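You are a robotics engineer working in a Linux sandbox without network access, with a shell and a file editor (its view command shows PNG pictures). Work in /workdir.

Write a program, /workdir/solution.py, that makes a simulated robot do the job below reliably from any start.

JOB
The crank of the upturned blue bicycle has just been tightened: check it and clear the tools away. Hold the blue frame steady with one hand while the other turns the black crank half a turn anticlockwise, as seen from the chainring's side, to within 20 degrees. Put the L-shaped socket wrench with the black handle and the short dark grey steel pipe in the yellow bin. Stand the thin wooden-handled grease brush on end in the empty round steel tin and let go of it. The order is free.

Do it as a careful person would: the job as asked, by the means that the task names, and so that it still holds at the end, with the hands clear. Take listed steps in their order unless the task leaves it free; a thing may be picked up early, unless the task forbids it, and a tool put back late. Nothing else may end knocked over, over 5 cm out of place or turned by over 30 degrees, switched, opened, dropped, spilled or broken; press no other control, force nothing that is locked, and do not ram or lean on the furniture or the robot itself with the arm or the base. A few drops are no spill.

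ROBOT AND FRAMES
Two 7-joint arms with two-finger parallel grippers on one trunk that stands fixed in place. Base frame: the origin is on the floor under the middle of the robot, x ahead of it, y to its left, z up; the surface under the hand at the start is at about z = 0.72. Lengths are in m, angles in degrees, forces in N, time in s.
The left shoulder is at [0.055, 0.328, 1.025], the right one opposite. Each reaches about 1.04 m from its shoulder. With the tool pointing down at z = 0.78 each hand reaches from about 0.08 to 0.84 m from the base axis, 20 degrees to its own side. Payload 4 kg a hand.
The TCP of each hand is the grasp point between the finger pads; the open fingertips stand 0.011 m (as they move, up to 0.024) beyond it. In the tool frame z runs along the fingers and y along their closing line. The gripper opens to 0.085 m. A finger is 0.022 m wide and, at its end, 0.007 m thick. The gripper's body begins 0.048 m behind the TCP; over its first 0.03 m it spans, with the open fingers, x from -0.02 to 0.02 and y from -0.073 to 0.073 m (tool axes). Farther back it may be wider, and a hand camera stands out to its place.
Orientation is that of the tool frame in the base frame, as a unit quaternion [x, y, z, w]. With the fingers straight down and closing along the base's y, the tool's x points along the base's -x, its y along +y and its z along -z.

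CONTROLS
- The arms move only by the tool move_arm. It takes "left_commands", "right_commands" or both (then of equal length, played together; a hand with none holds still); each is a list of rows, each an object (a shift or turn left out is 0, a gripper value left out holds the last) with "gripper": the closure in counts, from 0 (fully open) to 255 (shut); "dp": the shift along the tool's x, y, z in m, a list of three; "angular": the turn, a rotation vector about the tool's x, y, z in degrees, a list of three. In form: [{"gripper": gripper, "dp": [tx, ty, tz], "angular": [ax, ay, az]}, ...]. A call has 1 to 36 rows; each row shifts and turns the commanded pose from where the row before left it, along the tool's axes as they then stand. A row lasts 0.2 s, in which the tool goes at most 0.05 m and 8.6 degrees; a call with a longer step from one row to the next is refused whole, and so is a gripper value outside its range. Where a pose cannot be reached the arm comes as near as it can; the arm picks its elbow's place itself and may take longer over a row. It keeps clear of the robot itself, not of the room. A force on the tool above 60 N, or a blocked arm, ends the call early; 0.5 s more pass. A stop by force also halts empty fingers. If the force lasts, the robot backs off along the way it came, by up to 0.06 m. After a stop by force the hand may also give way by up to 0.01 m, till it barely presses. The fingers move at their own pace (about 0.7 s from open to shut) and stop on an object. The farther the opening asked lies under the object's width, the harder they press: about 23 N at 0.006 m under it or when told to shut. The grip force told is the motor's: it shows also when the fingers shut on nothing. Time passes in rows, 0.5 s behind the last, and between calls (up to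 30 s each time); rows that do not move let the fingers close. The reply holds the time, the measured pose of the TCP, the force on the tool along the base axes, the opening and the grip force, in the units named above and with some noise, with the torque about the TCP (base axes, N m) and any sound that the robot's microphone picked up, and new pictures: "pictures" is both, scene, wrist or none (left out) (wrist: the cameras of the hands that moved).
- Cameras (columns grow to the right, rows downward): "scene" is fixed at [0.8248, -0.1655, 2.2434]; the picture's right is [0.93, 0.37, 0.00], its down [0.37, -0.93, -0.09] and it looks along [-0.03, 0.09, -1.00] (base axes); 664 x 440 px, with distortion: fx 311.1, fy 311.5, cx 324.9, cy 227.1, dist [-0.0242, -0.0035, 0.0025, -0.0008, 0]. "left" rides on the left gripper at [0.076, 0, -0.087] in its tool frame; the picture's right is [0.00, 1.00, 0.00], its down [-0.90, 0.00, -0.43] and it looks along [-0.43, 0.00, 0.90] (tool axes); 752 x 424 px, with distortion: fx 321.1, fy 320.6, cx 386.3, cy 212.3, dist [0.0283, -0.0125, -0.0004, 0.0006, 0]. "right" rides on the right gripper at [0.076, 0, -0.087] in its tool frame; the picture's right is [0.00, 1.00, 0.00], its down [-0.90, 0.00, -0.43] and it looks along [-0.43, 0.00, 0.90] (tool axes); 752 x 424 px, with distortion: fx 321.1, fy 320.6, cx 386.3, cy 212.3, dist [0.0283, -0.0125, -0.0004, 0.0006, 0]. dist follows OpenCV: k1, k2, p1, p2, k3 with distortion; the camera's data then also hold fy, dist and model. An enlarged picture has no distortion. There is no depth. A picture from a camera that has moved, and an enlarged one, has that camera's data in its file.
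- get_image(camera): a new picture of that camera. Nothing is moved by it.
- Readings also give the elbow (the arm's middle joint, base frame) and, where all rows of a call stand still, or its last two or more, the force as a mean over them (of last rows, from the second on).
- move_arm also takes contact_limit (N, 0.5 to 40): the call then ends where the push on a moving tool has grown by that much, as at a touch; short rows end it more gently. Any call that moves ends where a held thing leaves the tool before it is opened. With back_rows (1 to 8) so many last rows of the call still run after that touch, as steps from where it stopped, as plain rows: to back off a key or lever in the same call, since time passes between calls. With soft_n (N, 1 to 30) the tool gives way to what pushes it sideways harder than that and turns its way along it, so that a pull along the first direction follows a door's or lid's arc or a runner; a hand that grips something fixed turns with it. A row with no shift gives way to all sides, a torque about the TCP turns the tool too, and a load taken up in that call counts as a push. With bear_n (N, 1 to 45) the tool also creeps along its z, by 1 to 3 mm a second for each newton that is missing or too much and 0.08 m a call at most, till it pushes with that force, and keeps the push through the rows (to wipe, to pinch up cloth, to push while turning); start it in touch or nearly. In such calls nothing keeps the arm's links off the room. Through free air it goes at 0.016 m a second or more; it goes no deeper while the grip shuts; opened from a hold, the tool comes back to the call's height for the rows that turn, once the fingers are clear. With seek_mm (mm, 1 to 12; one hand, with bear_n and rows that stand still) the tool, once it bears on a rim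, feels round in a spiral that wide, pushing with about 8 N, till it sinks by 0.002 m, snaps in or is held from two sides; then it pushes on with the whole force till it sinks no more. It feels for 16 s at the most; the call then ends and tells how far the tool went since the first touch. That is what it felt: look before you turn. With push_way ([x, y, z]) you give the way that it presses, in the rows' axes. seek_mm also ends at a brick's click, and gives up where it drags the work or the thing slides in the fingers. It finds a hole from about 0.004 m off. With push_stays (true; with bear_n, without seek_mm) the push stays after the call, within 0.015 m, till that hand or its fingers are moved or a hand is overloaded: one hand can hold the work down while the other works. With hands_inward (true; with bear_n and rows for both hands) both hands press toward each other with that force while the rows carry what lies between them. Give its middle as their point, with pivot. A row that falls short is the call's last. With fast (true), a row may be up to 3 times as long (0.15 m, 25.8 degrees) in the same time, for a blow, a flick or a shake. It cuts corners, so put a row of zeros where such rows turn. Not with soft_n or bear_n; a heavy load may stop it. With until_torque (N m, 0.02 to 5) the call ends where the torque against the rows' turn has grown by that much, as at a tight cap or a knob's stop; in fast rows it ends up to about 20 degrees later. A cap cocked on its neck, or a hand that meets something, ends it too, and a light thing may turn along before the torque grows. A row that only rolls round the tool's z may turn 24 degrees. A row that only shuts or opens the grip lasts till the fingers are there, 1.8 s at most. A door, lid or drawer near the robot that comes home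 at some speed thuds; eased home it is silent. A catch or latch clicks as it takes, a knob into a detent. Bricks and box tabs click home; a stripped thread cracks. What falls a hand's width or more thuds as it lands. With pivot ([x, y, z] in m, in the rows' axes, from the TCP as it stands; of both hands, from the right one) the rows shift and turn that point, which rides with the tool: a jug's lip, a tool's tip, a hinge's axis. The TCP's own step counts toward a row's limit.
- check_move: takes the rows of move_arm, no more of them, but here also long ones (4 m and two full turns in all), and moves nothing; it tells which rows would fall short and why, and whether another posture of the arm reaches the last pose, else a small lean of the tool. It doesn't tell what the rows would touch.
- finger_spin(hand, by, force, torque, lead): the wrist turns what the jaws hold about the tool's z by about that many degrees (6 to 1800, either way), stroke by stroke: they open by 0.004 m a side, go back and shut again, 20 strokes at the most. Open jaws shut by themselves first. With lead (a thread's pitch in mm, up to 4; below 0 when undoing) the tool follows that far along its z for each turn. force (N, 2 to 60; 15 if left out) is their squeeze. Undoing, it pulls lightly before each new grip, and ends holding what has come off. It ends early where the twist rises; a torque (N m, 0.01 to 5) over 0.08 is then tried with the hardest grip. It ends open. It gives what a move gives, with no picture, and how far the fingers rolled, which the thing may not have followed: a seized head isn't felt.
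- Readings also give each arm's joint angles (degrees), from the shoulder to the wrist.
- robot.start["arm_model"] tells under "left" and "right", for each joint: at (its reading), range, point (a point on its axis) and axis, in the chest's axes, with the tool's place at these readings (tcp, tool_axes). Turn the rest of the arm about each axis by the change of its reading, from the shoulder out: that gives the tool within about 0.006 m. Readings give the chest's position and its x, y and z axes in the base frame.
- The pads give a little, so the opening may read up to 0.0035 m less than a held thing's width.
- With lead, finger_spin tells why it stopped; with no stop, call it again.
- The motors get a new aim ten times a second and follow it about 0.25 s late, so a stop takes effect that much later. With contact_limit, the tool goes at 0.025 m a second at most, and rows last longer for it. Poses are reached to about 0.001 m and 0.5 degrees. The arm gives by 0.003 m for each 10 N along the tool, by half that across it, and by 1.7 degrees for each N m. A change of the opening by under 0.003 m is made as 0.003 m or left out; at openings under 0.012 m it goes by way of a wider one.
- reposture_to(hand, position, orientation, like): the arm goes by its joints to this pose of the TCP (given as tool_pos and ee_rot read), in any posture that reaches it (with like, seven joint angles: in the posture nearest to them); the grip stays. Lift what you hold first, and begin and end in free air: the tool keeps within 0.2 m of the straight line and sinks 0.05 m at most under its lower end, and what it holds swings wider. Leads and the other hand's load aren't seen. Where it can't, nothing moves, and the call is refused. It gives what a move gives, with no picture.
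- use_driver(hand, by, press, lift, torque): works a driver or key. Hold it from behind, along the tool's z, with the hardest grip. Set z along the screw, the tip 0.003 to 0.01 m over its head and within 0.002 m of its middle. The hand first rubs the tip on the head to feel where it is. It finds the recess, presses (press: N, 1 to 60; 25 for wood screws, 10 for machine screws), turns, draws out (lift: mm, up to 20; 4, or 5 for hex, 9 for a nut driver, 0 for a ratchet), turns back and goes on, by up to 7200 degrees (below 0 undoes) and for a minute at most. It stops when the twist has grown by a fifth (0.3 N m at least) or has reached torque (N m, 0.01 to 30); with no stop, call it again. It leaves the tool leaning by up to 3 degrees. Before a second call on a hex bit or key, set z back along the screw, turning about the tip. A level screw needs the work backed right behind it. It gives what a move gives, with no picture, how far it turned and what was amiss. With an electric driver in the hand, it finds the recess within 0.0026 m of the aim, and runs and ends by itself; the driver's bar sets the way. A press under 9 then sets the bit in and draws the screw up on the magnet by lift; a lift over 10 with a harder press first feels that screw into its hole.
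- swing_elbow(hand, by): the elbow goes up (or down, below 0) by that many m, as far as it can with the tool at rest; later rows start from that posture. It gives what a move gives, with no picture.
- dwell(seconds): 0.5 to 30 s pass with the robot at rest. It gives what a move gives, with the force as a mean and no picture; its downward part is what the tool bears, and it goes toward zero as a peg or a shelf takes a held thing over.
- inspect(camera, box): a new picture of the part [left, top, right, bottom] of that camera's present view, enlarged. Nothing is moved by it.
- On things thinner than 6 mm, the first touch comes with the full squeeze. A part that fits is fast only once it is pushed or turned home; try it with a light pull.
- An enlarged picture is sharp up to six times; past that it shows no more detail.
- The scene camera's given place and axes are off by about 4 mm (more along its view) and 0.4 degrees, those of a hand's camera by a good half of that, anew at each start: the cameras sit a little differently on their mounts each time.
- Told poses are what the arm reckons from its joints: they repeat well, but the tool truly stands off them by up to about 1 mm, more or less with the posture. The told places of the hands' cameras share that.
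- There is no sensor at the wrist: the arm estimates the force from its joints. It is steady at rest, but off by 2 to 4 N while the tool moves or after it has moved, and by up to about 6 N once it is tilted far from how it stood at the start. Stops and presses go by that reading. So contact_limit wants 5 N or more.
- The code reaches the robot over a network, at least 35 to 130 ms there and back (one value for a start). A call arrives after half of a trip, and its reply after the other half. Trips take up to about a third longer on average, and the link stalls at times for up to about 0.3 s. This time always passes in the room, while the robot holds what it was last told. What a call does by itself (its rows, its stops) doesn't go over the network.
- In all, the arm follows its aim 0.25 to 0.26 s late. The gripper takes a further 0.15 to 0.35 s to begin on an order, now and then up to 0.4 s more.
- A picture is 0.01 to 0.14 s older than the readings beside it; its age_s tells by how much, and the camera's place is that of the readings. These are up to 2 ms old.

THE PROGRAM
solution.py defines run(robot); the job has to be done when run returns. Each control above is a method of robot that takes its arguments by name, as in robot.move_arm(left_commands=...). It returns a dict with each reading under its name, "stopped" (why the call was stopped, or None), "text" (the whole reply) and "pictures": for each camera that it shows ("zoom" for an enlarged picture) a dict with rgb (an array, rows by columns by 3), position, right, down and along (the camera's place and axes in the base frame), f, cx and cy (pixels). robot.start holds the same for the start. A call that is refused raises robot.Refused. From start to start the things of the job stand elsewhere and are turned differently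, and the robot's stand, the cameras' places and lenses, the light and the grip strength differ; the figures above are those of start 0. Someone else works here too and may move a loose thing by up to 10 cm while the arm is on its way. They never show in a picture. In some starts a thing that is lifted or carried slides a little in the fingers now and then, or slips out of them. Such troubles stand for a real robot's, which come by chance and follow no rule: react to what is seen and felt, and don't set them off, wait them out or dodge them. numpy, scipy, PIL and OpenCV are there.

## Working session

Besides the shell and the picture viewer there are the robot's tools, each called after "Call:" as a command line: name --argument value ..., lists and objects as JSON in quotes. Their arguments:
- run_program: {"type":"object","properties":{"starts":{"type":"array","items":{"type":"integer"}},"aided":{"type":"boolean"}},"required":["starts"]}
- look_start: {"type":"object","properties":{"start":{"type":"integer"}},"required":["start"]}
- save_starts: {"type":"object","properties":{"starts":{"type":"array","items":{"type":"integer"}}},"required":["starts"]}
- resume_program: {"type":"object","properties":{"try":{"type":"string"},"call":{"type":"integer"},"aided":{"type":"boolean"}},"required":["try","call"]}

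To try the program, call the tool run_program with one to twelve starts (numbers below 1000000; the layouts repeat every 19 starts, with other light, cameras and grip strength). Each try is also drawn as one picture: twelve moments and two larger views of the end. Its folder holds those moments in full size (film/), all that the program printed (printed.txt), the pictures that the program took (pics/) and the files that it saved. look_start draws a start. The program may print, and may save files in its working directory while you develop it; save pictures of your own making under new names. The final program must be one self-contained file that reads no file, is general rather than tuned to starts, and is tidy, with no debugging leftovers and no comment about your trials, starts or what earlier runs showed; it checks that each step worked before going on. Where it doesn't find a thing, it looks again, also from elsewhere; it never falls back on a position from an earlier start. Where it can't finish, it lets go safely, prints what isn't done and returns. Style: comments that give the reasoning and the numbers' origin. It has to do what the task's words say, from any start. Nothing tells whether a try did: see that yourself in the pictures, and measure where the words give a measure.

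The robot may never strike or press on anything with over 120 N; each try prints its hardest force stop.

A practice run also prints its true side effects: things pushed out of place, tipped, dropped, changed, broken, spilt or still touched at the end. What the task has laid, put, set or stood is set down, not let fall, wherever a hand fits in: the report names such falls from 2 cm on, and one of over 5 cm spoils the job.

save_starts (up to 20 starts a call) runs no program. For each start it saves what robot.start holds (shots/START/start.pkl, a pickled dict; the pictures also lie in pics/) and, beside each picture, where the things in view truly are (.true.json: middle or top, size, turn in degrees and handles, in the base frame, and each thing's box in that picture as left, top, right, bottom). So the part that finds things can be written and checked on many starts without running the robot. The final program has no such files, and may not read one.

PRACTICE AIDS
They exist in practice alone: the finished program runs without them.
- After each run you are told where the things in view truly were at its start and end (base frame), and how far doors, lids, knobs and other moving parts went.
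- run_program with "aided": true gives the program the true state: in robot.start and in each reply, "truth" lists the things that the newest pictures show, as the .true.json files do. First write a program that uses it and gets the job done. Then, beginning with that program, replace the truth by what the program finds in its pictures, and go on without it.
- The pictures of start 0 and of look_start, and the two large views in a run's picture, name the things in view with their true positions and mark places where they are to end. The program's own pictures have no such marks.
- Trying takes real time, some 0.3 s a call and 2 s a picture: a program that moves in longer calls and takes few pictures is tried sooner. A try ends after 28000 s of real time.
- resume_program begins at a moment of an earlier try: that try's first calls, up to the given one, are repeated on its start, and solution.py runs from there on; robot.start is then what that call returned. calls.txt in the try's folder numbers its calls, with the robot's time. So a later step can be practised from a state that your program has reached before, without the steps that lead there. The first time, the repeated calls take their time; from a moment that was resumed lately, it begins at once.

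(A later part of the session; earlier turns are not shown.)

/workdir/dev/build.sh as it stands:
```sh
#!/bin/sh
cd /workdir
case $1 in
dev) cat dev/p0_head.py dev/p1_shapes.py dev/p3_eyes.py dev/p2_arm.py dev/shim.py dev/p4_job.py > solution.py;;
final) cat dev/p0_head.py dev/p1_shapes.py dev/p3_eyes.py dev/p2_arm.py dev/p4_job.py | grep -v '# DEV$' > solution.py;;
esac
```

```bash
cd /workdir/dev; sed -n 1,340p p4_job.py
```

```text
# ---------------------------------------------------------------- the job

CRUISE = FLOOR + 0.185      # a TCP this high keeps fingers and load 0.03 m over the bin's rim
DOWN = turn(X, 180)         # fingers down, with the hand's camera on the +x side
PLAY = 0.012                # how much wider than a tool the fingers open round it
TOUCH = 6.0                 # N: the lightest contact that stands out of the force reading's drift
BUMP = 10.0                 # N: for longer moves, over which the reading drifts further
ROUNDS = 25                 # enough for a tool that needs passing across and slips every other time
# The hand's pose in a frame at its camera whose z axis is a line of sight. That line runs 15 degrees
# off the tool's z axis: through the middle of the part of the picture that the fingers leave free.
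GAZE = turn(Y, 15) @ shift(*-CAMERA)

# Spots on the floor to look at, with the distance to look from. The first four show all that the
# hands reach; the others show it from elsewhere, for what was hidden or in glare.
LOOKOUTS = [[(0.42, 0.22, 0.55), (0.42, -0.2, 0.55), (0.78, -0.16, 0.42), (0.72, 0.16, 0.42)],
            [(0.36, 0.0, 0.4), (0.58, -0.05, 0.4), (0.58, -0.4, 0.4), (0.34, -0.42, 0.4)],
            [(0.34, 0.4, 0.45), (0.56, 0.34, 0.45), (0.84, -0.36, 0.36), (0.86, -0.06, 0.34)]]


def lifted(pose, height):
    """Pose, raised to a TCP height."""
    return shift(z=height - pose[2, 3]) @ pose


def levelled(pose):
    """The pose with the same origin and compass direction whose z axis points up."""
    return shift(*pose[:3, 3]) @ turn(Z, heading(pose))


def gazing(camera, target, roll=0):
    """The hand's pose that has its camera at this place, aimed at the target and rolled this far
    from upright."""
    way = np.subtract(target, camera)
    return aimed(camera, way, np.cross(way, Z)) @ turn(Z, roll) @ GAZE


class Job:
    def __init__(self, robot):
        self.left, self.right = self.arms = Arm(robot, "left"), Arm(robot, "right")
        self.where = {}             # the pose at which each thing has been seen
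        self.presumed = {}          # where to look first for a thing that was let go, or has strayed
        self.stray = np.zeros(2)    # how far the lookouts are shifted
        self.chance = np.random.default_rng(0)
        self.floor = FloorMap()
        self.crank_goal = None      # the angle half a turn on from the first one seen
        self.last_grasp = None
        self.misses = []            # grasps that did not get hold of their tool

    # ------------------------------------------------------------ common

    @property
    def holder(self):
        return next((arm for arm in self.arms if arm.held), None)

    def solids(self, *but):
        """Everything known to be in the way, except the things named."""
        shapes = {BIKE: bike_solids, BIN: bin_solids, TIN: tin_solids,
                  WRENCH: WRENCH.solids, PIPE: PIPE.solids, BRUSH: BRUSH.solids}
        return ROBOT_STAND + [solid for thing, pose in self.where.items() if thing not in but
                              for solid in shapes[thing](pose)]

    @staticmethod
    def easiest(arm, paths, costs, batch=24):
        """The path with the least cost and strain together, as (path, first posture, that sum),
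        or None. Paths are tried cheapest first, until no further one can win."""
        order = [k for k in np.argsort(costs) if np.isfinite(costs[k])]
        best, now = None, arm.joints if arm.held else None
        for first in range(0, len(order), batch):
            part = order[first:first + batch]
            if best and costs[part[0]] >= best[2]:
                break
            postures, strains = arm.chain.postures([paths[k] for k in part], now)
            sums = strains + [costs[k] for k in part]
            k = sums.argmin()
            if sums[k] < (best[2] if best else np.inf):
                best = paths[part[k]], postures[k], sums[k]
        return best

    @staticmethod
    def rest(arm):
        """Go out to the arm's own side, where it is in the way of nothing."""
        aside = shift(0.33, 0.55 * arm.outward, FLOOR + 0.42) @ DOWN
        if not arm.at(aside, 0.02, 10):
            arm.travel(aside)

    def other(self, arm):
        return self.left if arm is self.right else self.right

    def unfold(self):
        """Turn each hand's camera outward, which brings all joints near the middle of their range."""
        for arm in self.arms:
            goal = shift(*arm.pose[:3, 3]) @ DOWN
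            if not arm.reposture(goal, arm.chain.postures([[goal]])[0][0]):
                arm.travel(goal)
        return True

    # ------------------------------------------------------------ looking

    def look_down(self, x, y, distance):
        """A view of a spot on the floor, from as nearly overhead as the arm and the bicycle allow,
        or None. A hand with a load does the looking itself."""
        arm = self.holder or (self.left if y > 0 else self.right)
        bearing = np.degrees(np.arctan2(y - 0.33 * arm.outward, x))
        slants = np.array([-20, -9, 0, 10, 20, 30, 40])
        poses = np.array([shift(x, y, FLOOR) @ turn(Z, bearing / 2) @ turn(Y, -slant)
                          @ shift(z=distance) @ DOWN @ GAZE for slant in slants])
        free = clearance(poses, hand_balls(arm.OPEN), self.solids()) > 0.06
        choice = self.easiest(arm, poses[:, None], np.where(free, np.abs(slants) / 40, np.inf))
        if not choice:
            return None
        self.rest(self.other(arm))
        if not arm.held and arm.opening < 0.08:
            arm.grip(arm.OPEN)
        arm.travel(choice[0][0], choice[1])
        view = arm.look()
        self.floor.add(view)
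        return view

    def lookouts(self, things, leads):
        """Where to look for these things, in turn: where they are presumed, then all over the floor.
        Meanwhile leads fills with the finds that were not sure, as (margin, thing, pose)."""
        for aside, thing in itertools.product((0, 0.12, -0.12), things):
            if thing in self.presumed and thing not in self.where:
                yield *self.presumed[thing][:2, 3] + (0, aside), 0.5
        followed = []
        for group in LOOKOUTS:
            for x, y, distance in group:
                yield *self.stray + (x, y), distance
            # The best leads get a close look: that shows edges which glare or shade had wiped out.
            for _ in range(3):
                fresh = [(margin, thing, pose) for margin, thing, pose in leads if thing not in self.where
                         and all(apart(pose, other)[0] > 0.04 for other in followed)]
                if fresh:
                    _, thing, pose = max(fresh, key=lambda lead: lead[0])
                    followed.append(pose)
                    yield *pose[:2, 3] + self.stray / 2, 0.5 if thing == BIN else 0.28

    def search(self, *things):
        """Look until the place of each of these things is known. A doubtful find is taken only if
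        no lookout shows a better one."""
        leads = []
        for lookout in self.lookouts(things, leads):
            missing = [thing for thing in things if thing not in self.where]
            if not missing:
                break
            view = self.look_down(*lookout)
            for thing in missing if view else ():
                pose, margin = find(thing, view, self.presumed.get(thing))
                if margin > SURE:
                    self.where[thing] = pose
                elif pose is not None:
                    leads.append((margin, thing, pose))
        else:
            self.stray = self.chance.uniform(-0.06, 0.06, 2)        # the next search gets new views
        for margin, thing, pose in sorted(leads, key=lambda lead: -lead[0]):
            if margin > 0:
                self.where.setdefault(thing, pose)
        for thing in things:
            self.presumed.pop(thing, None)

    def survey(self):
        """Find everything before anything is moved, so that each is known as an obstacle, too."""
        self.search(BIN, TIN, WRENCH, PIPE, BRUSH)
        return True

    def locate(self, *things):
        self.search(*things)
        for thing in things:
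            if thing not in self.where:
                raise Trouble(f"the {thing} is nowhere to be seen")

    def doubt(self, thing):
        self.presumed[thing] = self.where.pop(thing)

    def confirm(self, thing, view):
        """Take a thing's place anew from this view. Returns whether it shows the thing."""
        pose, margin = find(thing, view, self.where[thing])
        if margin > SURE:
            self.where[thing] = pose
        return margin > SURE

    def watch(self, tool, arm):
        """Look at a tool from where the hand is, until two pictures agree. Returns its pose."""
        for _ in range(5):
            before = self.where[tool]
            if not self.confirm(tool, arm.look()):
                self.doubt(tool)
                raise Trouble(f"the {tool} is no longer where it was")
            off, turned = apart(before, self.where[tool])
            if off < 0.004 and turned < 3:
                return self.where[tool]
        raise Trouble(f"the {tool} does not come to rest")

    # ------------------------------------------------------------ crank

    def find_bike(self):
        """Both hands look ahead; the two pictures together give the frame's place."""
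        for x, y, z in ((0.5, 0.25, 1.42), (0.56, 0.2, 1.3)):
            views = []
            for arm in self.arms:
                arm.travel(gazing((x, y * arm.outward, z), (1.0, 0.1 * arm.outward, 1.18)))
                views.append(arm.look())
            if (pose := find_frame(views)) is not None:
                self.where[BIKE] = pose
                return
        raise Trouble("the blue frame is nowhere to be seen")

    def read_crank(self):
        """Look at the chainring from two places; this also sets the frame's place exactly.
        Returns the crank's angle, anticlockwise from the rear."""
        for places in (((0.17, -0.31, 0.03), (0.0, -0.33, 0.04)),
                       ((0.12, -0.3, -0.08), (0.02, -0.3, 0.12))):
            views = []
            for place in places:
                camera, spindle = placed(self.where[BIKE], [place, (0, -CRANK_OUT, 0)])
                self.right.travel(gazing(camera, spindle))
                views.append(self.right.look())
            if seen := find_crank(views, self.where[BIKE]):
                self.where[BIKE], angle = seen
                return angle
        del self.where[BIKE]
        raise Trouble("the crank cannot be made out")

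    @contextlib.contextmanager
    def frame_held(self):
        """The left hand grips the down tube, far enough from the spindle to leave the other hand
        its circle. Whatever happens, it lets go and withdraws at the end."""
        arm, (a, b, radius) = self.left, DOWN_TUBE
        tube = unit(np.subtract(b, a))
        grips = [self.where[BIKE] @ aimed(a + 0.2 * tube + 0.005 * Y, Y, way * np.cross(tube, Y))
                 for way in (1, -1)]
        choice = self.easiest(arm, [[grip @ shift(z=-back) for back in (0.22, 0.15, 0.07, 0.0)]
                                    for grip in grips], [0, 0])
        if not choice:
            raise Trouble("the frame is out of reach")
        path, posture, _ = choice
        arm.travel(path[0], posture)
        try:
            arm.go(path[1:3])
            arm.go(path[3:], contact_limit=BUMP)
            arm.grip(0)
            if abs(arm.opening - 2 * radius) > 0.012:
                raise Trouble(f"the fingers met {arm.opening:.3f} m, which is not the down tube")
            yield
        finally:
            arm.grip(arm.OPEN)
            arm.move(path[:1])

    def swing_crank(self, begin, end):
        """Take the crank arm with the right hand and carry it from one angle to another."""
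        arm, bike = self.right, self.where[BIKE]

        def away(pose):
            """Back along the fingers, then straight out from the bicycle's side."""
            return [pose @ shift(z=-0.05), *[shift(*-out * bike[:3, 1]) @ pose for out in (0.1, 0.16)]]

        # The fingers go just outside the chainring. Leaning outward by 18 degrees, the hand has
        # its wrist on the spindle's axis, so the arm stays nearly still while the hand rolls.
        lean = np.radians(18)
        fingers = np.cos(lean) * Y + np.sin(lean) * X
        grips = [aimed((RING_RADIUS + 0.027, -CRANK_OUT, 0), fingers, way * Z) for way in (1, -1)]
        angles = np.linspace(begin, end, 2 + int(abs(end - begin) / 12))
        arcs = [[bike @ turn(Y, -angle) @ grip for angle in angles] for grip in grips]
        choice = self.easiest(arm, [away(arc[0])[::-1] + arc + away(arc[-1]) for arc in arcs], [0, 0])
        if not choice:
            raise Trouble("the crank's circle is out of reach")
        path, posture, _ = choice
        arm.grip(0.05)
        arm.travel(path[0], posture)
        try:
            arm.go(path[1:3])
            arm.go(path[3:4], contact_limit=BUMP)
            arm.grip(0)
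            if not 0.012 < arm.opening < 0.028:
                raise Trouble(f"the fingers met {arm.opening:.3f} m, which is not the crank arm")
            if stopped := arm.move(path[4:-3], angle=4.1):          # 20 degrees a second
                raise Trouble(f"the crank did not turn freely ({stopped})")
        finally:
            arm.grip(0.05)
            arm.move(away(arm.aim))
            arm.grip(arm.OPEN)

    def turn_crank(self):
        """Look at the crank and turn it by what is missing. Returns whether nothing was missing."""
        if BIKE not in self.where:
            self.find_bike()
        angle = self.read_crank()
        if self.crank_goal is None:
            self.crank_goal = angle + 180
        missing = (self.crank_goal - angle + 90) % 360 - 90
        print('  crank', angle, missing, self.where[BIKE][:3, 3].round(3), round(heading(self.where[BIKE]), 1))  # DEV
        if abs(missing) < 10:               # half of the 20 degrees allowed
            return True
        with self.frame_held():
            self.swing_crank(angle, angle + missing)
        return False

    # ------------------------------------------------------------ taking a tool

    def grasps(self, tool):
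        """The ways to take a lying tool, as (tool poses, their costs)."""
        lying = self.where[tool]
        opening = 2 * tool.radius + PLAY
        tips = [(x, y * (opening / 2 + 0.0075), fingertip(opening - PLAY / 2))
                for x in (-0.011, 0.011) for y in (-1, 1)]
        if tool is BRUSH:
            # Leaning toward the handle's end, the hand still points well down once the brush
            # is upright.
            leans = [(0, 30, 0.0), (0, 22, 0.2), (0, 12, 0.5), (0, 0, 0.8), (0, -15, 1.2),
                     (180, -22, 0.6), (180, -10, 0.8), (180, 5, 1.0), (180, 18, 1.2), (180, 30, 1.3)]
        else:
            # Leaning away from its camera, the hand is narrow enough for the bin either way round.
            # But the more it leans, the less of the pads bears on the tool.
            leans = [(flip, pitch, cost) for flip in (0, 180)
                     for pitch, cost in ((0, 0.2), (10, 0.0), (18, 0.3), (26, 0.8), (34, 1.5))]
        # The wrench goes in with the hand leaning over its socket, so it is taken that way.
        rolls = (-4 * np.sign(lying[2, 2]), 0) if tool is WRENCH else (0,)
        poses, costs = [], []
        for hold, roll, (flip, pitch, cost), aside in itertools.product(
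                tool.holds, rolls, leans, (0, -0.003, 0.003)):
            pose = (levelled(lying) @ shift(hold, aside) @ turn(X, roll) @ turn(Z, flip)
                    @ turn(Y, -pitch) @ DOWN)
            # As deep as can be: the lowest corner of a fingertip ends 1.5 mm over the floor.
            sink = (placed(pose, tips)[:, 2].min() - FLOOR - 0.0015) / -pose[2, 2]
            poses.append(pose @ shift(z=sink))
            costs.append(cost + tool.weight * 25 * abs(hold - tool.holds[0]) + 60 * abs(aside)
                         + 0.03 * abs(roll - rolls[0]))
        poses = np.array(poses)
        # A finger that grazes another round tool only rolls it aside, but from all else the hand
        # keeps as far as a place may be misjudged: 4 mm at least, and 12 mm where it can.
        loose = [solid for other in TOOLS if other is not tool and other in self.where
                 for solid in other.solids(self.where[other])]
        grazes, gaps = clearance(poses, hand_balls(opening), loose), self.room(tool, poses)
        costs = costs + 150 * (np.maximum(0.005 - grazes, 0) + np.maximum(0.012 - gaps, 0))
        # Things that it does not know may be in the way, too. So a grasp like one that has missed
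        # costs more, and after two misses it is out.
        missed = sum(np.maximum(1 - np.array([apart(pose, miss) for pose in poses]) @ (1 / 0.03, 1 / 40), 0)
                     for miss in self.misses)
        return poses, np.where((grazes > -0.004) & (gaps > 0.004) & (missed < 1.5), costs + missed, np.inf)
```

```bash
cd /workdir/dev; sed -n 341,700p p4_job.py
```

```text
    @staticmethod
    def approach(grasp):
        """From over a grasp down into it; the last stretch runs along the fingers."""
        return [lifted(grasp @ shift(z=-0.1), CRUISE), grasp @ shift(z=-0.045), grasp]

    def room(self, tool, grasps):
        """For each grasp, how near the hand comes to anything but the tools on its way down."""
        over, near, goal = np.swapaxes([self.approach(grasp) for grasp in grasps], 0, 1)
        way = [*np.linspace(over, near, 8), *np.linspace(near, goal, 6)]
        hand, solids = hand_balls(2 * tool.radius + PLAY), self.solids(*TOOLS)
        return np.min([clearance(poses, hand, solids) for poses in way], axis=0)

    def plan_take(self, tool, destination):
        """The best (arm, grasp, posture) for which destination(arm, tool, hold) has a place, or None."""
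        poses, costs = self.grasps(tool)
        order = [k for k in np.argsort(costs)[:150] if np.isfinite(costs[k])]
        best, least = None, np.inf
        for arm in self.arms if order else ():
            postures, strains = arm.chain.postures([self.approach(poses[k]) for k in order])
            # Far over on the other arm's side it would come too near that arm.
            sums = costs[order] + strains + 10 * max(-arm.outward * self.where[tool][1, 3] - 0.25, 0)
            tried = []
            for n in np.argsort(sums):
                grasp = poses[order[n]]
                if sums[n] >= least:
                    break
                # Grasps that are turned alike have the same places open to them.
                if any(apart(grasp, other)[1] < 3 for other in tried):
                    continue
                tried.append(grasp)
                place = destination(arm, tool, inverse(grasp) @ self.where[tool])
                if place and sums[n] + place[2] < least:
                    best, least = (arm, grasp, postures[n]), sums[n] + place[2]
        print('  plan', tool, destination.__name__, best and best[0].side, round(least, 2), best and (inverse(best[1]) @ self.where[tool])[:3, [0, 3]].T.round(3).tolist())  # DEV
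        return best

    def take(self, tool, arm, grasp, posture):
        """Close in on the tool, looking at it again at each stop, then grip and lift it."""
        self.rest(self.other(arm))
        planned = self.where[tool]
        self.misses.append(grasp)   # until it has held
        arm.grip(2 * tool.radius + PLAY)
        arm.travel(self.approach(grasp)[0], posture)
        for close in (False, True):
            seen = self.watch(tool, arm)
            _, near, goal = self.approach(seen @ inverse(planned) @ grasp)
            off, turned = apart(planned, seen)
            if off > 0.015 or turned > 8 or self.room(tool, [goal])[0] < 0.002:
                if close:           # from here, one end of it may be out of the picture
                    self.doubt(tool)
                raise Trouble(f"the {tool} lies {off:.3f} m and {turned:.0f} degrees off the plan")
            arm.go([near], contact_limit=BUMP)
        self.doubt(tool)            # from here on it may be pushed
        arm.move([goal], contact_limit=TOUCH)
        # A finger may come down on something flat, as long as it reaches under the tool's widest part.
        if not arm.at(goal, max(tool.radius - 0.005, 0.005)):
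            raise Trouble(f"the fingers met something beside the {tool}")
        arm.grip(0)
        if abs(arm.opening - 2 * tool.radius) > 0.005:
            met = arm.opening
            arm.grip(max(met, 2 * tool.radius) + 0.007)
            raise Trouble(f"the fingers met {met:.3f} m, which is not the {tool}")
        arm.held, arm.hold = tool, inverse(arm.pose) @ self.presumed.pop(tool)
        arm.hold[1, 3] = 0          # closing has drawn it to the middle
        self.last_grasp = goal
        self.misses.clear()
        arm.go([shift(z=0.04) @ arm.aim], step=0.012)
        arm.look()
        arm.rise(CRUISE, step=0.03)

    def let_go(self, arm):
        tool, arm.held = arm.held, None
        self.presumed[tool] = arm.pose @ arm.hold
        arm.grip(2 * tool.radius + 0.007)

    @staticmethod
    def lying_flat(hold):
        """The hand's pose over a tool that lies along x at the origin, the side up that it was
        taken from."""
        hand = inverse(hold)
        return hand if hand[2, 2] < 0 else turn(X, 180) @ hand

    def carry(self, arm, container, destination):
        """Bring the tool over its container, and see that both are as the plan has them.
        Returns the path that goes on from there."""
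        checked = container != BIN
        for _ in range(5):
            self.locate(container)
            place = destination(arm, arm.held, arm.hold)
            if not place:
                raise Trouble(f"the {arm.side} hand cannot bring the {arm.held} into the {container}")
            path, posture, _ = place
            if arm.at(path[0], 0.03, 12):
                arm.go(path[:1], step=0.02)
            else:
                arm.travel(path[0], posture)
            planned = inverse(self.where[container]) @ path[0] @ arm.hold
            view = arm.look()
            # Little of the bin shows from this close, and in glare too little. If that is not
            # enough, it is sought from above, in case it has been moved.
            if not checked:
                checked = True
                if not self.confirm(BIN, view):
                    self.doubt(BIN)
                    continue
            off, turned = apart(planned, inverse(self.where[container]) @ path[0] @ arm.hold)
            print('  carry', round(off, 4), round(turned, 1))  # DEV
            if off < 0.0025 and turned < 1.5:
                return path
        raise Trouble(f"the {arm.held} does not stay lined up with the {container}")

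    # ------------------------------------------------------------ bin

    def place_in_bin(self, arm, tool, hold):
        """Where the hand can lay the tool on the bin's floor: (path, posture, cost) or None."""
        box = self.where[BIN]
        load = np.column_stack([placed(hold, tool.balls[:, :3]), tool.balls[:, 3]])
        hand = hand_balls(2 * tool.radius + 0.007)
        poses, costs = [], []
        for way, roll in itertools.product((0, 180), range(-24, 25, 4)):
            pose = turn(Z, way) @ turn(X, roll) @ self.lying_flat(hold)
            # The knuckles are the widest part, so they go in the middle.
            knuckles = placed(pose, [(0, 0, -0.073)])[0]
            lowest = (placed(pose, load[:, :3])[:, 2] - load[:, 3]).min()
            for along in np.arange(-0.02, 0.025, 0.004):
                poses.append(box @ shift(along, -knuckles[1], BIN_FLOOR - lowest) @ pose)
                costs.append(60 * (-lowest - tool.radius) + abs(roll) / 100)
        poses = np.array(poses)
        balls = np.vstack([hand, load])
        walls = np.min([clearance(shift(z=up) @ poses, balls, bin_solids(box))
                        for up in np.arange(0, 0.13, 0.02)], axis=0)
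        # The pipe has to cross the wrench's socket, but should miss its handle.
        inside = [solid for other in (WRENCH, PIPE) if other in self.where
                  for solid in other.solids(self.where[other])[:2]]
        contents = clearance(poses, balls, inside)
        costs = (costs + 200 * np.maximum(0.008 - walls, 0) + 20 * np.maximum(0.03 - walls, 0)
                 + 100 * np.maximum(0.006 - contents, 0))
        costs[(walls < 0.002) | (clearance(poses, hand, self.solids(BIN, WRENCH, PIPE)) < 0.01)] = np.inf
        return self.easiest(arm, [[lifted(pose, CRUISE), shift(z=0.07) @ pose, pose] for pose in poses],
                            costs)

    def lay_in_bin(self, arm):
        path = self.carry(arm, BIN, self.place_in_bin)
        arm.move([shift(z=-0.003) @ path[-1]], contact_limit=TOUCH)
        self.doubt(BIN)             # so that the outcome is judged by where the bin stands by then
        # It may come to rest on the other tool, which is 0.025 m thick at most.
        if arm.pose[2, 3] > path[-1][2, 3] + 0.035:
            raise Trouble(f"the {arm.held} met something over the bin's floor")
        self.let_go(arm)
        arm.go([path[0]], step=0.02)

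    # ------------------------------------------------------------ floor

    def place_on_floor(self, arm, tool, hold):
        """A free spot that both hands reach, to take the tool anew: (path, posture, cost) or None."""
        hand, flat = hand_balls(0.04), self.lying_flat(hold)
        if (placed(flat, hand[:, :3])[:, 2] - hand[:, 3]).min() < -tool.radius - 0.01:
            return None             # it has swung so far that the hand would meet the floor first
        spots = np.array([shift(x, y, FLOOR + tool.radius) @ turn(Z, yaw)
                          for x in np.arange(0.36, 0.57, 0.025) for y in np.arange(-0.15, 0.151, 0.025)
                          for yaw in range(0, 360, 30)])
        poses = spots @ flat
        spots = poses @ hold
        solids = self.solids(tool)
        gaps = np.minimum(clearance(spots, tool.balls, solids), clearance(poses, hand, solids))
        costs = (30 * np.maximum(0.06 - gaps, 0) + 2 * np.abs(spots[:, 1, 3])
                 + 5 * self.floor.crowding(placed(spots, tool.balls[:, :3])))
        costs[gaps < 0.02] = np.inf
        return self.easiest(arm, [[lifted(pose, CRUISE), pose] for pose in poses], costs)

    def lay_on_floor(self, arm):
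        """Lay the tool on a free spot or, failing that, back where it was taken from."""
        self.search(BIN, TIN)       # one of them may be in doubt
        back = [lifted(self.last_grasp, CRUISE), self.last_grasp], None, 0
        (over, pose), posture, _ = self.place_on_floor(arm, arm.held, arm.hold) or back
        arm.travel(over, posture)
        self.set_down(arm, pose)

    def set_down(self, arm, pose):
        """Lower the hand toward pose until the tool touches, let go and come back up."""
        over = arm.aim
        if not arm.move([shift(z=0.04) @ pose], contact_limit=BUMP):
            arm.move([shift(z=-0.003) @ pose], contact_limit=TOUCH)
        self.let_go(arm)
        arm.go([arm.aim @ shift(z=-0.045), over], step=0.02)

    # ------------------------------------------------------------ tin

    def place_in_tin(self, arm, tool, hold):
        """Where the hand can stand the brush in the tin: (path, posture, cost) or None."""
        # Bristles down, it leans on the rim by 8 degrees. That is past the 5 that tip it over the
        # edge of its foot, so it will not fall the other way, yet a friction of 0.16 keeps that foot
        # from sliding. It leans away from the hand, which then points down more steeply.
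        lean = 8
        foot = TIN_RADIUS - 0.002 - tool.radius - TIN_TOP * np.tan(np.radians(lean))
        standing = (shift(-foot, 0, TIN_FLOOR + 0.001) @ turn(Y, 90 - lean)
                    @ shift(-tool.bars[-1][1][0]) @ self.lying_flat(hold))
        sides = np.array([self.where[TIN] @ turn(Z, yaw) for yaw in range(0, 360, 15)])
        poses = sides @ standing
        gaps = clearance(poses, hand_balls(0.04), self.solids(TIN, tool))
        # The arm, from the gripper's body on, has to stay well over what lies on the floor.
        low = placed(poses, hand_balls(0.04)[:, :3])[..., 2].min(1) < TIN_TOP + FLOOR + 0.02
        costs = np.where((gaps > 0.015) & ~low, 20 * np.maximum(0.05 - gaps, 0), np.inf)
        # It goes down through the middle of the tin and only then over to the rim.
        middles = sides @ shift(0.02) @ standing
        paths = [[shift(z=0.11) @ middle, shift(z=0.02) @ middle, shift(z=0.008) @ pose, pose,
                  pose @ shift(z=-0.08)] for pose, middle in zip(poses, middles)]
        return self.easiest(arm, paths, costs)

    def tin_has_stayed(self, arm):
        """Look with this hand whether the tin is where it was: from its own side, and slantwise,
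        to see under the hand that holds the brush."""
        tin = self.where[TIN]
        out = np.clip(arm.outward * tin[1, 3] + 0.4, 0.33, 0.65)
        rolls = np.arange(-180, 180, 45)
        choice = self.easiest(arm, [[gazing((0.4, out * arm.outward, FLOOR + 0.5), tin[:3, 3], roll)]
                                    for roll in rolls], np.abs(rolls) / 180)
        with contextlib.suppress(Trouble):      # then it looks from where it has got to
            if choice:
                arm.travel(choice[0][0], choice[1])
        pose, margin = find(TIN, arm.look(), tin)
        print('  stayed', round(margin, 2), pose is not None and round(apart(pose, tin)[0], 4))  # DEV
        return margin > SURE and apart(pose, tin)[0] < 0.015    # the brush has that much room

    def stand_in_tin(self, arm):
        # Once the brush is upright the hand's camera looks past the tin. So it looks beforehand,
        # and the other hand looks before the brush is let go. If that one does not see the tin,
        # it is sought from above once more; if it is still there, it was only hidden.
        for again in (False, True):
            view = self.look_down(*self.where[TIN][:2, 3], 0.32)
            if view and not self.confirm(TIN, view):
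                self.doubt(TIN)
            path = self.carry(arm, TIN, self.place_in_tin)
            # It feels for the tin's floor, because even a short fall can make the foot slide out.
            if not arm.move(path[1:3], contact_limit=TOUCH):
                arm.move([shift(z=-0.01) @ path[3]], step=0.002, contact_limit=TOUCH)
            if arm.pose[2, 3] > path[3][2, 3] + 0.015:
                self.doubt(TIN)
                raise Trouble("the brush met something over the tin's floor")
            if again or self.tin_has_stayed(self.other(arm)):
                break
            arm.go(path[2::-1], step=0.02)
        self.let_go(arm)
        self.left.tallest = self.right.tallest = np.ptp(BRUSH.balls[:, 0]) + 2 * BRUSH.radius
        arm.grip(0.05)
        arm.go([path[4]], step=0.02)
        arm.go([shift(z=0.1) @ arm.aim])

    def brush_stands(self):
        """Look at the tin from two sides. Returns whether the brush is seen to stand in it."""
        x, y = self.where[TIN][:2, 3]
        spots = [(x, y + 0.17), (x, y - 0.17), (x + 0.15, y)]
        views = []
        for view in filter(None, (self.look_down(*spot, 0.45) for spot in spots)):
            self.confirm(TIN, view)
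            for other in views:
                if (pose := find_standing([other, view], self.where[TIN])) is not None:
                    self.where[BRUSH] = pose
                    return True
            views.append(view)
        return False

    # ------------------------------------------------------------ one step, from start to end

    def is_home(self, tool, container):
        """Look for the tool and its container. Returns whether the one is in the other."""
        if container == BIN:
            self.locate(tool, BIN)
            inside = placed(inverse(self.where[BIN]) @ self.where[tool], tool.balls[:, :3])
            return (np.abs(inside[:, :2]) < BIN_HALF).all()
        self.locate(TIN)
        # It can be in the tin only if it left the hand over or near the rim.
        last = self.presumed.get(tool)
        if last is not None and last[2, 3] > FLOOR + 0.05 and apart(last, self.where[TIN])[0] < 0.25:
            if self.brush_stands():
                return True
        self.locate(tool)
        return False

    def clear_away(self, tool, container):
        """Look for the tool and put it in its container. Returns whether it was there already."""
        destination, deliver = ((self.place_in_bin, self.lay_in_bin) if container == BIN
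                                else (self.place_in_tin, self.stand_in_tin))
        if self.is_home(tool, container):
            return True
        if not (plan := self.plan_take(tool, destination)):
            # No hand gets it from here to there: it is laid down where both reach it.
            plan, deliver = self.plan_take(tool, self.place_on_floor), self.lay_on_floor
        if not plan:
            self.doubt(tool)
            self.misses.clear()
            raise Trouble(f"no hand can take the {tool} where it lies")
        self.take(tool, *plan)
        deliver(plan[0])
        return False

    def recover(self):
        """Rise out of wherever the hands are, and lay down what they hold."""
        for arm in self.arms:
            arm.rise(CRUISE, step=0.02)
            if arm.held:
                self.lay_on_floor(arm)

    def withdraw(self):
        for arm in self.arms:
            self.rest(arm)
        return True

    def persist(self, step, *arguments):
        """Repeat a step until it sees its work done. Returns whether it came to that."""
        for _ in range(ROUNDS):
            try:
                self.recover()
                if step(*arguments):
                    return True
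            except Lost as lost:
                print(f"Looking again: {lost}.")
                self.presumed[lost.tool] = lost.place
            except Trouble as trouble:
                print(f"Looking again: {trouble}.")
        return False


def run(robot):
    robot = wrap(robot)  # DEV
    job = Job(robot)
    # The crank comes first, while the hands are empty. The standing brush is the easiest thing to
    # knock over, so it comes last.
    steps = {"unfolding the arms": (job.unfold,),
             "turning the crank by half a turn": (job.turn_crank,),
             "looking over the floor": (job.survey,),
             "putting the socket wrench in the bin": (job.clear_away, WRENCH, BIN),
             "putting the pipe in the bin": (job.clear_away, PIPE, BIN),
             "standing the brush in the tin": (job.clear_away, BRUSH, TIN),
             "taking the hands away": (job.withdraw,)}
    undone = [name for name, step in steps.items() if not job.persist(*step)]
    if arm := job.holder:           # a tool that could not be taken anywhere is set down on the spot
        with contextlib.suppress(Trouble):
            job.set_down(arm, lifted(arm.aim, FLOOR))
    print("Not done: " + "; ".join(undone) + "." if undone else "Each step is seen to be done.")
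```

```bash
cd /workdir/dev; cat learn.py; echo ------; cat l2.py; echo -----; cat e39.py; ls -la /tmp/learn* /tmp/e39.pkl
```

```text
from e39 import *
import os
from scipy.optimize import linprog
import scipy.sparse as sp
def rungs(a,b,radius,spacing=0.008):
    axis=unit(np.subtract(b,a))
    return [(spot(p,axis,s*radius),spot(p,axis,s*radius+0.001)) for p in along(a,b,spacing) for s in (-0.5,0,0.5)]
def steps_(a,b,radius,d=0.008):
    axis=unit(np.subtract(b,a)); ps=along(a,b,d)
    pr=[(spot(p,axis,s*radius),spot(q,axis,s*radius)) for p,q in zip(ps,ps[1:]) for s in (-0.5,0.5)]
    return pr+[(y,x) for x,y in pr]
def over(a,b,radius):
    axis=unit(np.subtract(b,a))
    return [(spot(b-0.008*axis,axis,s*radius),spot(b+0.01*axis,axis,s*radius)) for s in (-0.6,0,0.6)]
def parts(TH):
    if TH is PIPE:
        (a,b,r),=PIPE.bars
        return dict(sides=(4,EDGE,sides(a,b,r)),ends=(2,EDGE,end(a,b,r)+end(b,a,r)),dark=(1,DARKER,across(a,b,r-0.002,r+0.002)),
          round=(1,DARKER,across(a,b,r-0.002,0.002)),green=(2,GREENER,flanks(a,b,r)),beyond=(-2,EDGE,beyond(a,b,r)+beyond(b,a,r)),
          green2=(1e-9,2*GREENER,flanks(a,b,r)),green0=(1e-9,2*GREENER,across(a,b,0.004,r+0.01)),greenend=(1e-9,2*GREENER,over(a,b,r)+over(b,a,r)),darkend=(1e-9,DARKER,over(a,b,r)+over(b,a,r)),
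          rungs=(-1e-9,EDGE,rungs(a,b,r)),inner=(-1e-9,EDGE,sides(a,b,0.002)+sides(a,b,0.006)),yellow=(-1e-9,YELLOW,across(a,b,0.004,0)),
          red=(-1e-9,REDDER,flanks(a,b,r)),red7=(-1e-9,-GREENER,flanks(a,b,r)),blue=(-1e-9,2*BLUER,flanks(a,b,r)),warm=(-1e-9,WARMER,flanks(a,b,r)),steps=(-1e-9,DARKER,steps_(a,b,r)),
          round2=(1e-9,DARKER,across(a,b,0.008,0.0)),yel=(-1e-9,YELLOWER,flanks(a,b,r)),
          steps2=(-1e-9,2*DARKER,steps_(a,b,r)),steps16=(-1e-9,DARKER,steps_(a,b,r,0.016)),steps4=(-1e-9,2*DARKER,steps_(a,b,r,0.004)),stepsw=(-1e-9,DARKER,steps_(a,b,1.5*r)+steps_(a,b,0.5*r)),
          inner3=(-1e-9,EDGE,sides(a,b,0.0)+sides(a,b,0.003)+sides(a,b,0.005)+sides(a,b,0.007)+sides(a,b,0.009)),
          slope=(1e-9,2*DARKER,across(a,b,0.005,0.0)),slope2=(1e-9,2*DARKER,across(a,b,0.009,0.005)),round3=(1e-9,2*DARKER,across(a,b,r-0.003,0.003)),
          greenmid=(1e-9,2*GREENER,across(a,b,0.0,r+0.004)),greenside=(1e-9,2*GREENER,across(a,b,0.009,r+0.004)),
          nogreen=(-1e-9,-2*GREENER,flanks(a,b,r)),hue=(-1e-9,GREENER,steps_(a,b,r,0.016)),hue2=(-1e-9,WARMER,steps_(a,b,r,0.016)))
    if TH is WRENCH:
        (butt,neck,r),(_,_,thin),hd,shank,socket=WRENCH.bars
        handle,shaft=(neck,butt,r),(neck,(0.066,0,0),thin)
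        head=[(spot((x,0.006,0.005)),spot((x,0.016,0.005))) for x in (0.075,0.079)]
        shoulder=[(spot((0.012,y,0)),spot((0.021,y,0))) for y in (-0.008,0.008)]
        return dict(handle=(2.5,EDGE,sides(*handle)),shaft=(1.5,EDGE,sides(*shaft)),shank=(1.5,EDGE,sides(*shank)),socket=(1,EDGE,sides(*socket)),
          hend=(0.6,EDGE,end(*handle)),send=(0.4,EDGE,end(*socket)),dark=(1.5,DARKER/2,flanks(*handle)+flanks(*shaft)),head=(1,DARKER,head),
          blue=(1.5,2*BLUER,flanks(*handle)),bluemid=(-1,2*BLUER,across(neck,butt,0,0.007)),beyond=(-1,EDGE,beyond(*handle)),wide=(-1,EDGE,sides(*shaft[:2],r)),yellow=(-2,YELLOW,across(neck,butt,0.003,0)),
          neck=(1e-9,EDGE,end(butt,neck,r)),shoulder=(1e-9,DARKER,shoulder),hdark=(1e-9,DARKER,flanks(*handle)),enddark=(1e-9,DARKER,over(*handle)),
          rungs=(-1e-9,EDGE,rungs(*handle)),inner=(-1e-9,EDGE,sides(neck,butt,0.001)+sides(neck,butt,0.005)),steps=(-1e-9,DARKER,steps_(*handle)),
          shine=(1e-9,DARKER,across(*shaft[:2],0.004,0,0.008)),kshine=(1e-9,DARKER,across(*shank[:2],0.005,0,0.008)),hshine=(1e-9,DARKER,across(neck,butt,0.008,0)),
          sbeyond=(-1e-9,EDGE,beyond(*socket)),warm=(-1e-9,WARMER,flanks(*handle)),green=(-1e-9,GREENER,flanks(*handle)),
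          shankbright=(1e-9,DARKER,[(spot((x,0,0.008)),spot((0.077,y,0.005))) for x in (-0.07,-0.04,-0.01) for y in (0.025,0.04,0.065)]),
          steps2=(-1e-9,2*DARKER,steps_(*handle)),steps16=(-1e-9,DARKER,steps_(*handle,0.016)),hsides=(1e-9,EDGE,sides(*hd,0.005)),krungs=(-1e-9,EDGE,rungs(*shank)+rungs(*shaft)))
def sketch(TH,W=None):
    P=parts(TH)
    return Sketch(*[(p[0] if W is None else W[k],*p[1:]) for k,p in P.items() if (abs(p[0])>1e-6 if W is None else abs(W.get(k,0))>1e-6)])
def vec(w,sup,P):
    w.match(sup,P[None]); mk=w.marks[0]; sn=w.seen[0]; n=sup.part.max()+1
    return np.bincount(sup.part,mk*sn,n)/np.bincount(sup.part), np.bincount(sup.part,sn,n)/np.bincount(sup.part)
def mine(a):
    e,i,o=a; TH,sk,sup=CUR; t=o[str(TH)]; v,w=getview(e); out=[]; st=np.array((0.004,0.004,0,0,0,3))
    if t is not None and t[2]>0.15:
        P,m,s=fit([w],sk,sidesteps([t[0]]),st/2,4); er=err(TH,t[0],P)
        out.append((1,i,t[3],float(s),vec(w,sup,P if np.hypot(*er[:2])<5 else t[0]),np.round(er,1),e[1],P if np.hypot(*er[:2])<5 else t[0]))
    if t is not None: w.cover_tool(TH,t[0])
    resting=shift(z=FLOOR+TH.radius)
    poses=[p for su in ((0,180) if TH is WRENCH else (0,)) for p in guesses(w,sk,resting@turn(X,su),0,range(0,180 if TH is PIPE else 360,5))]
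    if poses:
        poses=sidesteps(poses); m,s=merits([w],sk,poses,0.004); order=np.argsort(-m)
        for grp in (order[s[order]>0.88],order[s[order]<=0.88]):
            for n in range(2):
                if not len(grp): break
                close=np.linalg.norm(poses[grp,:2,3]-poses[grp[0],:2,3],axis=1)<0.05
                P,mm,ss=fit([w],sk,poses[grp[close][:8]],st); grp=grp[~close]
                out.append((0,i,P[:2,3].round(2).tolist(),float(ss),vec(w,sup,P),None,e[1],P))
    return out
def worth(W,names,S,V):
    w=np.array([W.get(k,0) for k in names]); w=w/w[w>0].sum(); sh=V@np.abs(w)/np.abs(w).sum(); m=S@w
    return m/np.maximum(sh,0.01),m+UNSEEN*(1-sh),sh
def report(TH,W,D):
    names=list(parts(TH)); S=np.array([d[4][0] for d in D]); V=np.array([d[4][1] for d in D]); iv,me,sh=worth(W,names,S,V); y=np.array([d[0] for d in D])
    def top(mask,val,sign,n=5):
        k=np.flatnonzero(mask); k=k[np.argsort(sign*val[k])][:n]; return ' '.join('%.2f:%s%s'%(val[j],D[j][1][2:].replace('_start','_'),'' if y[j] else D[j][2]) for j in k)
    T=(y==1)&(sh>0.85); print(' true',T.sum(),np.percentile(iv[T],[2,5,25,50]).round(2),top(T,iv,1))
    B=T&np.array([d[2]=='bin' for d in D]); print(' in bin',B.sum(),top(B,iv,1,3))
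    Wt=(y==1)&np.array([d[6].startswith('watch') for d in D])&(sh>0.3); print(' watch',top(Wt,iv,1))
    print(' false',top((y==0)&(sh>0.85),iv,-1)); print(' false part',top((y==0)&(sh<=0.85),me,-1))
def solve(TH,D,use=None,low={},gap=0.1,l1=0.002,maxneg=0.6):
    P=parts(TH); names=list(P); sg=np.sign([P[k][0] for k in names]); n=len(names)
    D=[d for d in D if d[3]>0.85]; M=np.array([d[4][0]/np.maximum(d[4][1],0.3) for d in D])*sg; y=np.array([d[0] for d in D])*2-1; N=len(D)
    # y*(M w - th) >= gap - slack
    A=sp.hstack([sp.csr_matrix(-y[:,None]*M),sp.csr_matrix(y[:,None].astype(float)),-sp.eye(N)])
    c=np.r_[np.where(sg<0,l1*N*0.1,0),0,np.ones(N)]
    bounds=[(low.get(k,0),(maxneg if s<0 else 1) if use is None or k in use else 0) for k,s in zip(names,sg)]+[(None,None)]+[(0,None)]*N
    r=linprog(c,A_ub=A,b_ub=-gap*np.ones(N),A_eq=np.r_[sg>0,0,np.zeros(N)][None],b_eq=[1],bounds=bounds)
    return {k:round(float(10*x*s),1) for k,x,s in zip(names,r.x,sg) if x>0.005},r.x[n],r.fun
if __name__=='__main__':
    TH={'w':WRENCH,'p':PIPE}[sys.argv[1]]; W=eval(sys.argv[3]) if len(sys.argv)>3 else {k:p[0] for k,p in parts(TH).items()}
    CUR=TH,sketch(TH,W),sketch(TH,{k:np.sign(p[0]) for k,p in parts(TH).items()})
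    R=[r for r in pickle.load(open('/tmp/e39.pkl','rb')) if str(TH) in r[2]]
    D=sum(pmap(mine,R),[]); pickle.dump(D,open('/tmp/learn_%s%s.pkl'%(sys.argv[1],sys.argv[2]),'wb')); report(TH,W,D)
    E=np.abs([d[5] for d in D if d[0] and d[3]>0.5]); print(' moved',np.percentile(E,[50,95,100],axis=0).round(1).tolist())

def refresh(a):
    e,ds=a; TH,sup=CUR2; v,w=getview(e); out=[]
    for d in sorted(ds,key=lambda d:-d[0]):
        out.append((*d[:4],vec(w,sup,d[7]),*d[5:]))
    return out
------
from learn import *
import glob
TH={'w':WRENCH,'p':PIPE}[sys.argv[1]]
D=sum([pickle.load(open(f,'rb')) for f in sorted(glob.glob('/tmp/learn_%s*.pkl'%sys.argv[1]))],[])
low={'sides':0.25,'ends':0.1,'beyond':0.1} if TH is PIPE else {'handle':0.15,'shaft':0.07,'shank':0.07,'socket':0.04,'hend':0.03}
for arg in sys.argv[2:]:
    a=eval(arg)
    if isinstance(a,dict): W=a
    else:
        W,th,f=solve(TH,D,a[1],low,gap=a[0]); print('th %.2f loss %.2f'%(th,f))
    print(W); report(TH,W,D)
-----
# index of distinct search/watch views, with the true pose of each thing refined by the present sketch
from ev import *
import ds2
def key(e):
    v=ds2.load(e); return (e[0].split('start')[1].split('/')[0],tuple(v['hand'][:3,3].round(2)),tuple(sorted(e[2])),v['held'])
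def getview(e):
    v=ds2.load(e); o=v.get('offset'); o=o if o is not None and np.any(o) else np.zeros(3)
    return v,mkview(v,True,o)
def one(e):
    v,w=getview(e); out={}
    for TH in (WRENCH,PIPE,BRUSH,TIN,BIN):
        if v['held']==str(TH): continue
        sk=LOOKS[TH][0]; T=true_pose(TH,v)
        if T is None and v['aided']: out[str(TH)]=None; continue
        if not isinstance(T,np.ndarray) or (isinstance(TH,Tool) and NAMES[TH] not in e[2]):
            if TH is BRUSH or not isinstance(TH,Tool): continue
            B=true_pose(BIN,v)
            if not isinstance(B,np.ndarray) or w.match(LOOKS[BIN][0],B[None])[1][0]<0.7: continue
            P,m=find(TH,w)
            if m>0.06 and apart(P,B)[0]<0.08: out[str(TH)]=(P,m+LOOKS[TH][1],1.0,'bin')
            continue
        if w.match(sk,T[None])[1][0]>0.15 and unit(w.eye-T[:3,3])[2]>0.55:
            P,m,s=fit([w],sk,[T@shift(y=a) for a in (0,-.003,.003)],np.array((0.002,0.002,0,0,0,0 if TH==TIN else 1.5)),4)
            er=err(TH,T,P)
            if np.hypot(*er[:2])>9 or (not v['aided'] and TH is not PIPE and TH is not WRENCH and in_view(m,s)<0.33): continue
            out[str(TH)]=(P,float(in_view(m,s)),float(s),'floor')
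        elif v['aided'] or TH is not BRUSH or int(e[0][-7:-4])<13: out[str(TH)]=(T,0,0,'floor')
    return e,v['id'],out
if __name__=='__main__':
    E=[e for e in ds2.index('0(1[7-9]|2[0-36]|3[1-9])_') if e[1].startswith(('look_down<search','watch'))]
    seen=set(); U=[]
    for e in E:
        k=key(e)
        if k not in seen: seen.add(k); U.append(e)
    print(len(E),len(U),flush=True)
    R=pmap(one,U); pickle.dump(R,open('/tmp/e39.pkl','wb'))
    for TH in (WRENCH,PIPE,BRUSH,TIN,BIN):
        g=sorted([(round(o[str(TH)][1],2),i[2:]) for e,i,o in R if o.get(str(TH)) and o[str(TH)][2]>0.85])
        print(TH,len(g),np.percentile([x[0] for x in g],[5,25,50]).round(2),g[:8])
-rw-r--r-- 1 agent agent 1397921 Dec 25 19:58 /tmp/e39.pkl
-rw-r--r-- 1 agent agent 3203850 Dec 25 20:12 /tmp/learn_p1.pkl
```

```bash
cd /workdir/dev; sh build.sh dev; time python3 learn.py p 2 "{'sides':3.4,'ends':1.8,'dark':0.7,'beyond':-1.6,'steps4':-8.0,'slope2':2.8,'greenmid':1.0}" 2>&1 | tail -8 | cut -c1-500
```

```text
Still running in the background as job /tmp/bash_jobs.1000/7890f8f89103 (pid 10150).
```

```bash
cat /tmp/bash_jobs.1000/7890f8f89103/stdout /tmp/bash_jobs.1000/7890f8f89103/stderr | cut -c1-600; cd /workdir/dev; python3 l2.py p '(0.1,None)' "(0.1,['sides','ends','dark','round','green','beyond','steps4','slope2','greenmid','yellow'])" "{'sides':4,'ends':2,'dark':1,'round':1,'green':2,'beyond':-2}" 2>&1 | cut -c1-420
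```

```text
 true 337 [0.45 0.48 0.6  0.67] 0.15:3_1003/035 0.20:3_1003/069 0.35:6_1012/033 0.44:1_2015/012 0.44:1_2015/003
 in bin 57 0.47:3_1008/039 0.47:0_95/040 0.49:3_1008/066
 watch 0.44:1_2015/014 0.45:3_1003/082 0.47:2_1003/144 0.48:1_2015/013 0.49:1_2016/014
 false 0.47:3_1003/067[0.42, 0.38] 0.43:1_22/006[0.34, 0.3] 0.42:3_1003/074[0.41, 0.38] 0.41:6_1013/024[0.3, 0.05] 0.38:1_2007/020[0.44, 0.22]
 false part 0.51:2_1002/008[0.48, 0.38] 0.48:7_9/015[0.48, -0.19] 0.45:2_1001/024[0.34, 0.04] 0.45:2_1003/027[0.8, -0.16] 0.44:8_14/008[0.49, 0.38]
 moved [[0.1, 0.0, 0.0], [0.9, 0.3, 0.2], [5.2, 6.5, 2.2]]

real	11m36.390s
user	21m39.583s
sys	1m2.295s
th 0.29 loss 3.95
{'sides': 3.2, 'ends': 1.9, 'dark': 0.6, 'green': 0.6, 'beyond': -2.7, 'darkend': 0.6, 'yellow': -1.3, 'round2': 0.4, 'steps2': -5.8, 'steps4': -6.0, 'slope2': 2.1, 'round3': 0.1, 'greenmid': 0.6}
 true 653 [0.33 0.38 0.49 0.58] 0.12:3_1003/035 0.15:3_1003/069 0.15:3_1003/069 0.26:6_1012/033 0.27:6_1012/033
 in bin 114 0.33:0_95/040 0.34:0_95/040 0.41:3_1008/039
 watch 0.29:1_2015/014 0.29:1_2015/014 0.31:2_1003/144 0.32:9_61/011 0.35:0_76/022
 false 0.25:3_1003/067[0.42, 0.38] 0.23:3_1003/045[0.94, -0.27] 0.23:1_69/009[0.79, -0.54] 0.22:1_2006/001[0.31, -0.01] 0.22:1_2006/011[0.63, -0.27]
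 false part 0.45:2_1001/024[0.34, 0.04] 0.44:2_1003/027[0.8, -0.16] 0.44:7_8/009[0.39, -0.24] 0.43:7_4/015[0.81, -0.17] 0.43:2_1005/021[0.38, 0.37]
th 0.42 loss 5.42
{'sides': 3.0, 'ends': 2.1, 'dark': 0.6, 'round': 0.7, 'green': 1.0, 'beyond': -1.7, 'yellow': -1.3, 'steps4': -6.0, 'slope2': 2.1, 'greenmid': 0.6}
 true 666 [0.45 0.49 0.61 0.66] 0.17:3_1003/035 0.21:3_1003/069 0.21:3_1003/069 0.36:6_1012/033 0.37:6_1012/033
 in bin 114 0.44:0_95/040 0.44:0_95/040 0.48:3_1008/039
 watch 0.45:1_2015/014 0.45:1_2015/014 0.47:3_1003/082 0.47:1_2016/014 0.47:3_1003/082
 false 0.42:1_88/031[0.32, 0.72] 0.42:1_88/031[0.32, 0.71] 0.39:1_2007/011[0.68, -0.32] 0.38:1_2006/011[0.63, -0.27] 0.38:1_2006/011[0.63, -0.27]
 false part 0.44:2_1001/024[0.34, 0.04] 0.43:1_2013/007[0.7, -0.46] 0.43:1_2013/007[0.7, -0.46] 0.43:2_1003/027[0.8, -0.16] 0.43:2_1005/021[0.38, 0.37]
{'sides': 4, 'ends': 2, 'dark': 1, 'round': 1, 'green': 2, 'beyond': -2}
 true 578 [0.42 0.46 0.62 0.67] 0.33:3_1003/069 0.33:3_1003/069 0.36:1_2015/003 0.36:1_2015/003 0.36:1_2015/012
 in bin 114 0.55:0_95/040 0.55:0_95/040 0.55:3_1008/039
 watch 0.42:1_2015/013 0.42:1_2015/013 0.45:1_2016/013 0.46:1_2016/013 0.48:6_1012/067
 false 0.46:1_69/020[0.67, -0.31] 0.44:2_1003/032[0.42, 0.37] 0.43:1_2010/007[0.61, -0.27] 0.43:1_2010/007[0.61, -0.27] 0.42:1_69/017[0.77, -0.48]
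 false part 0.48:1_2013/013[0.63, -0.27] 0.48:1_2006/011[0.63, -0.27] 0.47:1_2006/011[0.63, -0.27] 0.47:1_2013/011[0.63, -0.27] 0.47:7_6/022[0.21, 0.52]
```

```bash
cd /workdir/dev; cat e41.py; echo ----; cat e40.py
```

```text
from learn import *
R={i:(e,o) for e,i,o in pickle.load(open('/tmp/e39.pkl','rb'))}
TH={'w':WRENCH,'p':PIPE}[sys.argv[1]]; W=eval(sys.argv[2]); sk=sketch(TH,W); LOOKS[TH]=(sk,0.4); ims=[]; names=list(parts(TH)); sup=sketch(TH,{k:np.sign(p[0]) for k,p in parts(TH).items()})
for i in sys.argv[3:]:
    i=next(k for k in R if k.endswith(i)); e,o=R[i]; v,w=getview(e)
    if o[str(TH)]: w.cover_tool(TH,o[str(TH)][0])
    find.dbg=[]; find(TH,w); P,m,s=find.dbg[0]; S,V=vec(w,sup,P)
    print(i,P[:2,3].round(2),round(in_view(m,s),2),round(s,2),' '.join('%s %.2f'%(k,a/max(b,.01)) for k,a,b in zip(names,S,V)))
    c=w.project(P[None,:3,3][None])[0,0]; x0=int(np.clip(c[0]-85,0,752-170)); y0=int(np.clip(c[1]-90,0,424-180))
    ims.append(cv2.resize(np.ascontiguousarray(draw(w,sk,P)[y0:y0+180,x0:x0+170,::-1]),None,fx=2,fy=2,interpolation=cv2.INTER_CUBIC))
while len(ims)%4: ims.append(ims[0]*0)
cv2.imwrite('/workdir/v/show.png',np.vstack([np.hstack(ims[i:i+4]) for i in range(0,len(ims),4)]))
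----
from e39 import *
R={i:(e,o) for e,i,o in pickle.load(open('/tmp/e39.pkl','rb'))}
TH={'w':WRENCH,'p':PIPE,'b':BRUSH}[sys.argv[1]]; sk=LOOKS[TH][0]; ims=[]
for i in sys.argv[2:]:
    i=next(k for k in R if k.endswith(i)); e,o=R[i]; v,w=getview(e); P=o[str(TH)][0]
    w.match(sk,P[None]); mk=w.marks[0]; sn=w.seen[0]
    print(i,round(o[str(TH)][1],2),[round(float((mk*sn)[sk.part==k].sum()/max(sn[sk.part==k].sum(),1e-6)),2) for k in range(sk.part.max()+1)], round(np.linalg.norm(w.eye-P[:3,3]),2))
    c=w.project(P[None,:3,3][None])[0,0]; x0=int(np.clip(c[0]-90,0,752-170)); y0=int(np.clip(c[1]-110,0,424-220))
    ims.append(cv2.resize(np.ascontiguousarray(v['pic']['rgb'][y0:y0+220,x0:x0+170,::-1]),None,fx=2,fy=2,interpolation=cv2.INTER_CUBIC))
while len(ims)%4: ims.append(ims[0]*0)
cv2.imwrite('/workdir/v/show.png',np.vstack([np.hstack(ims[i:i+4]) for i in range(0,len(ims),4)]))
```

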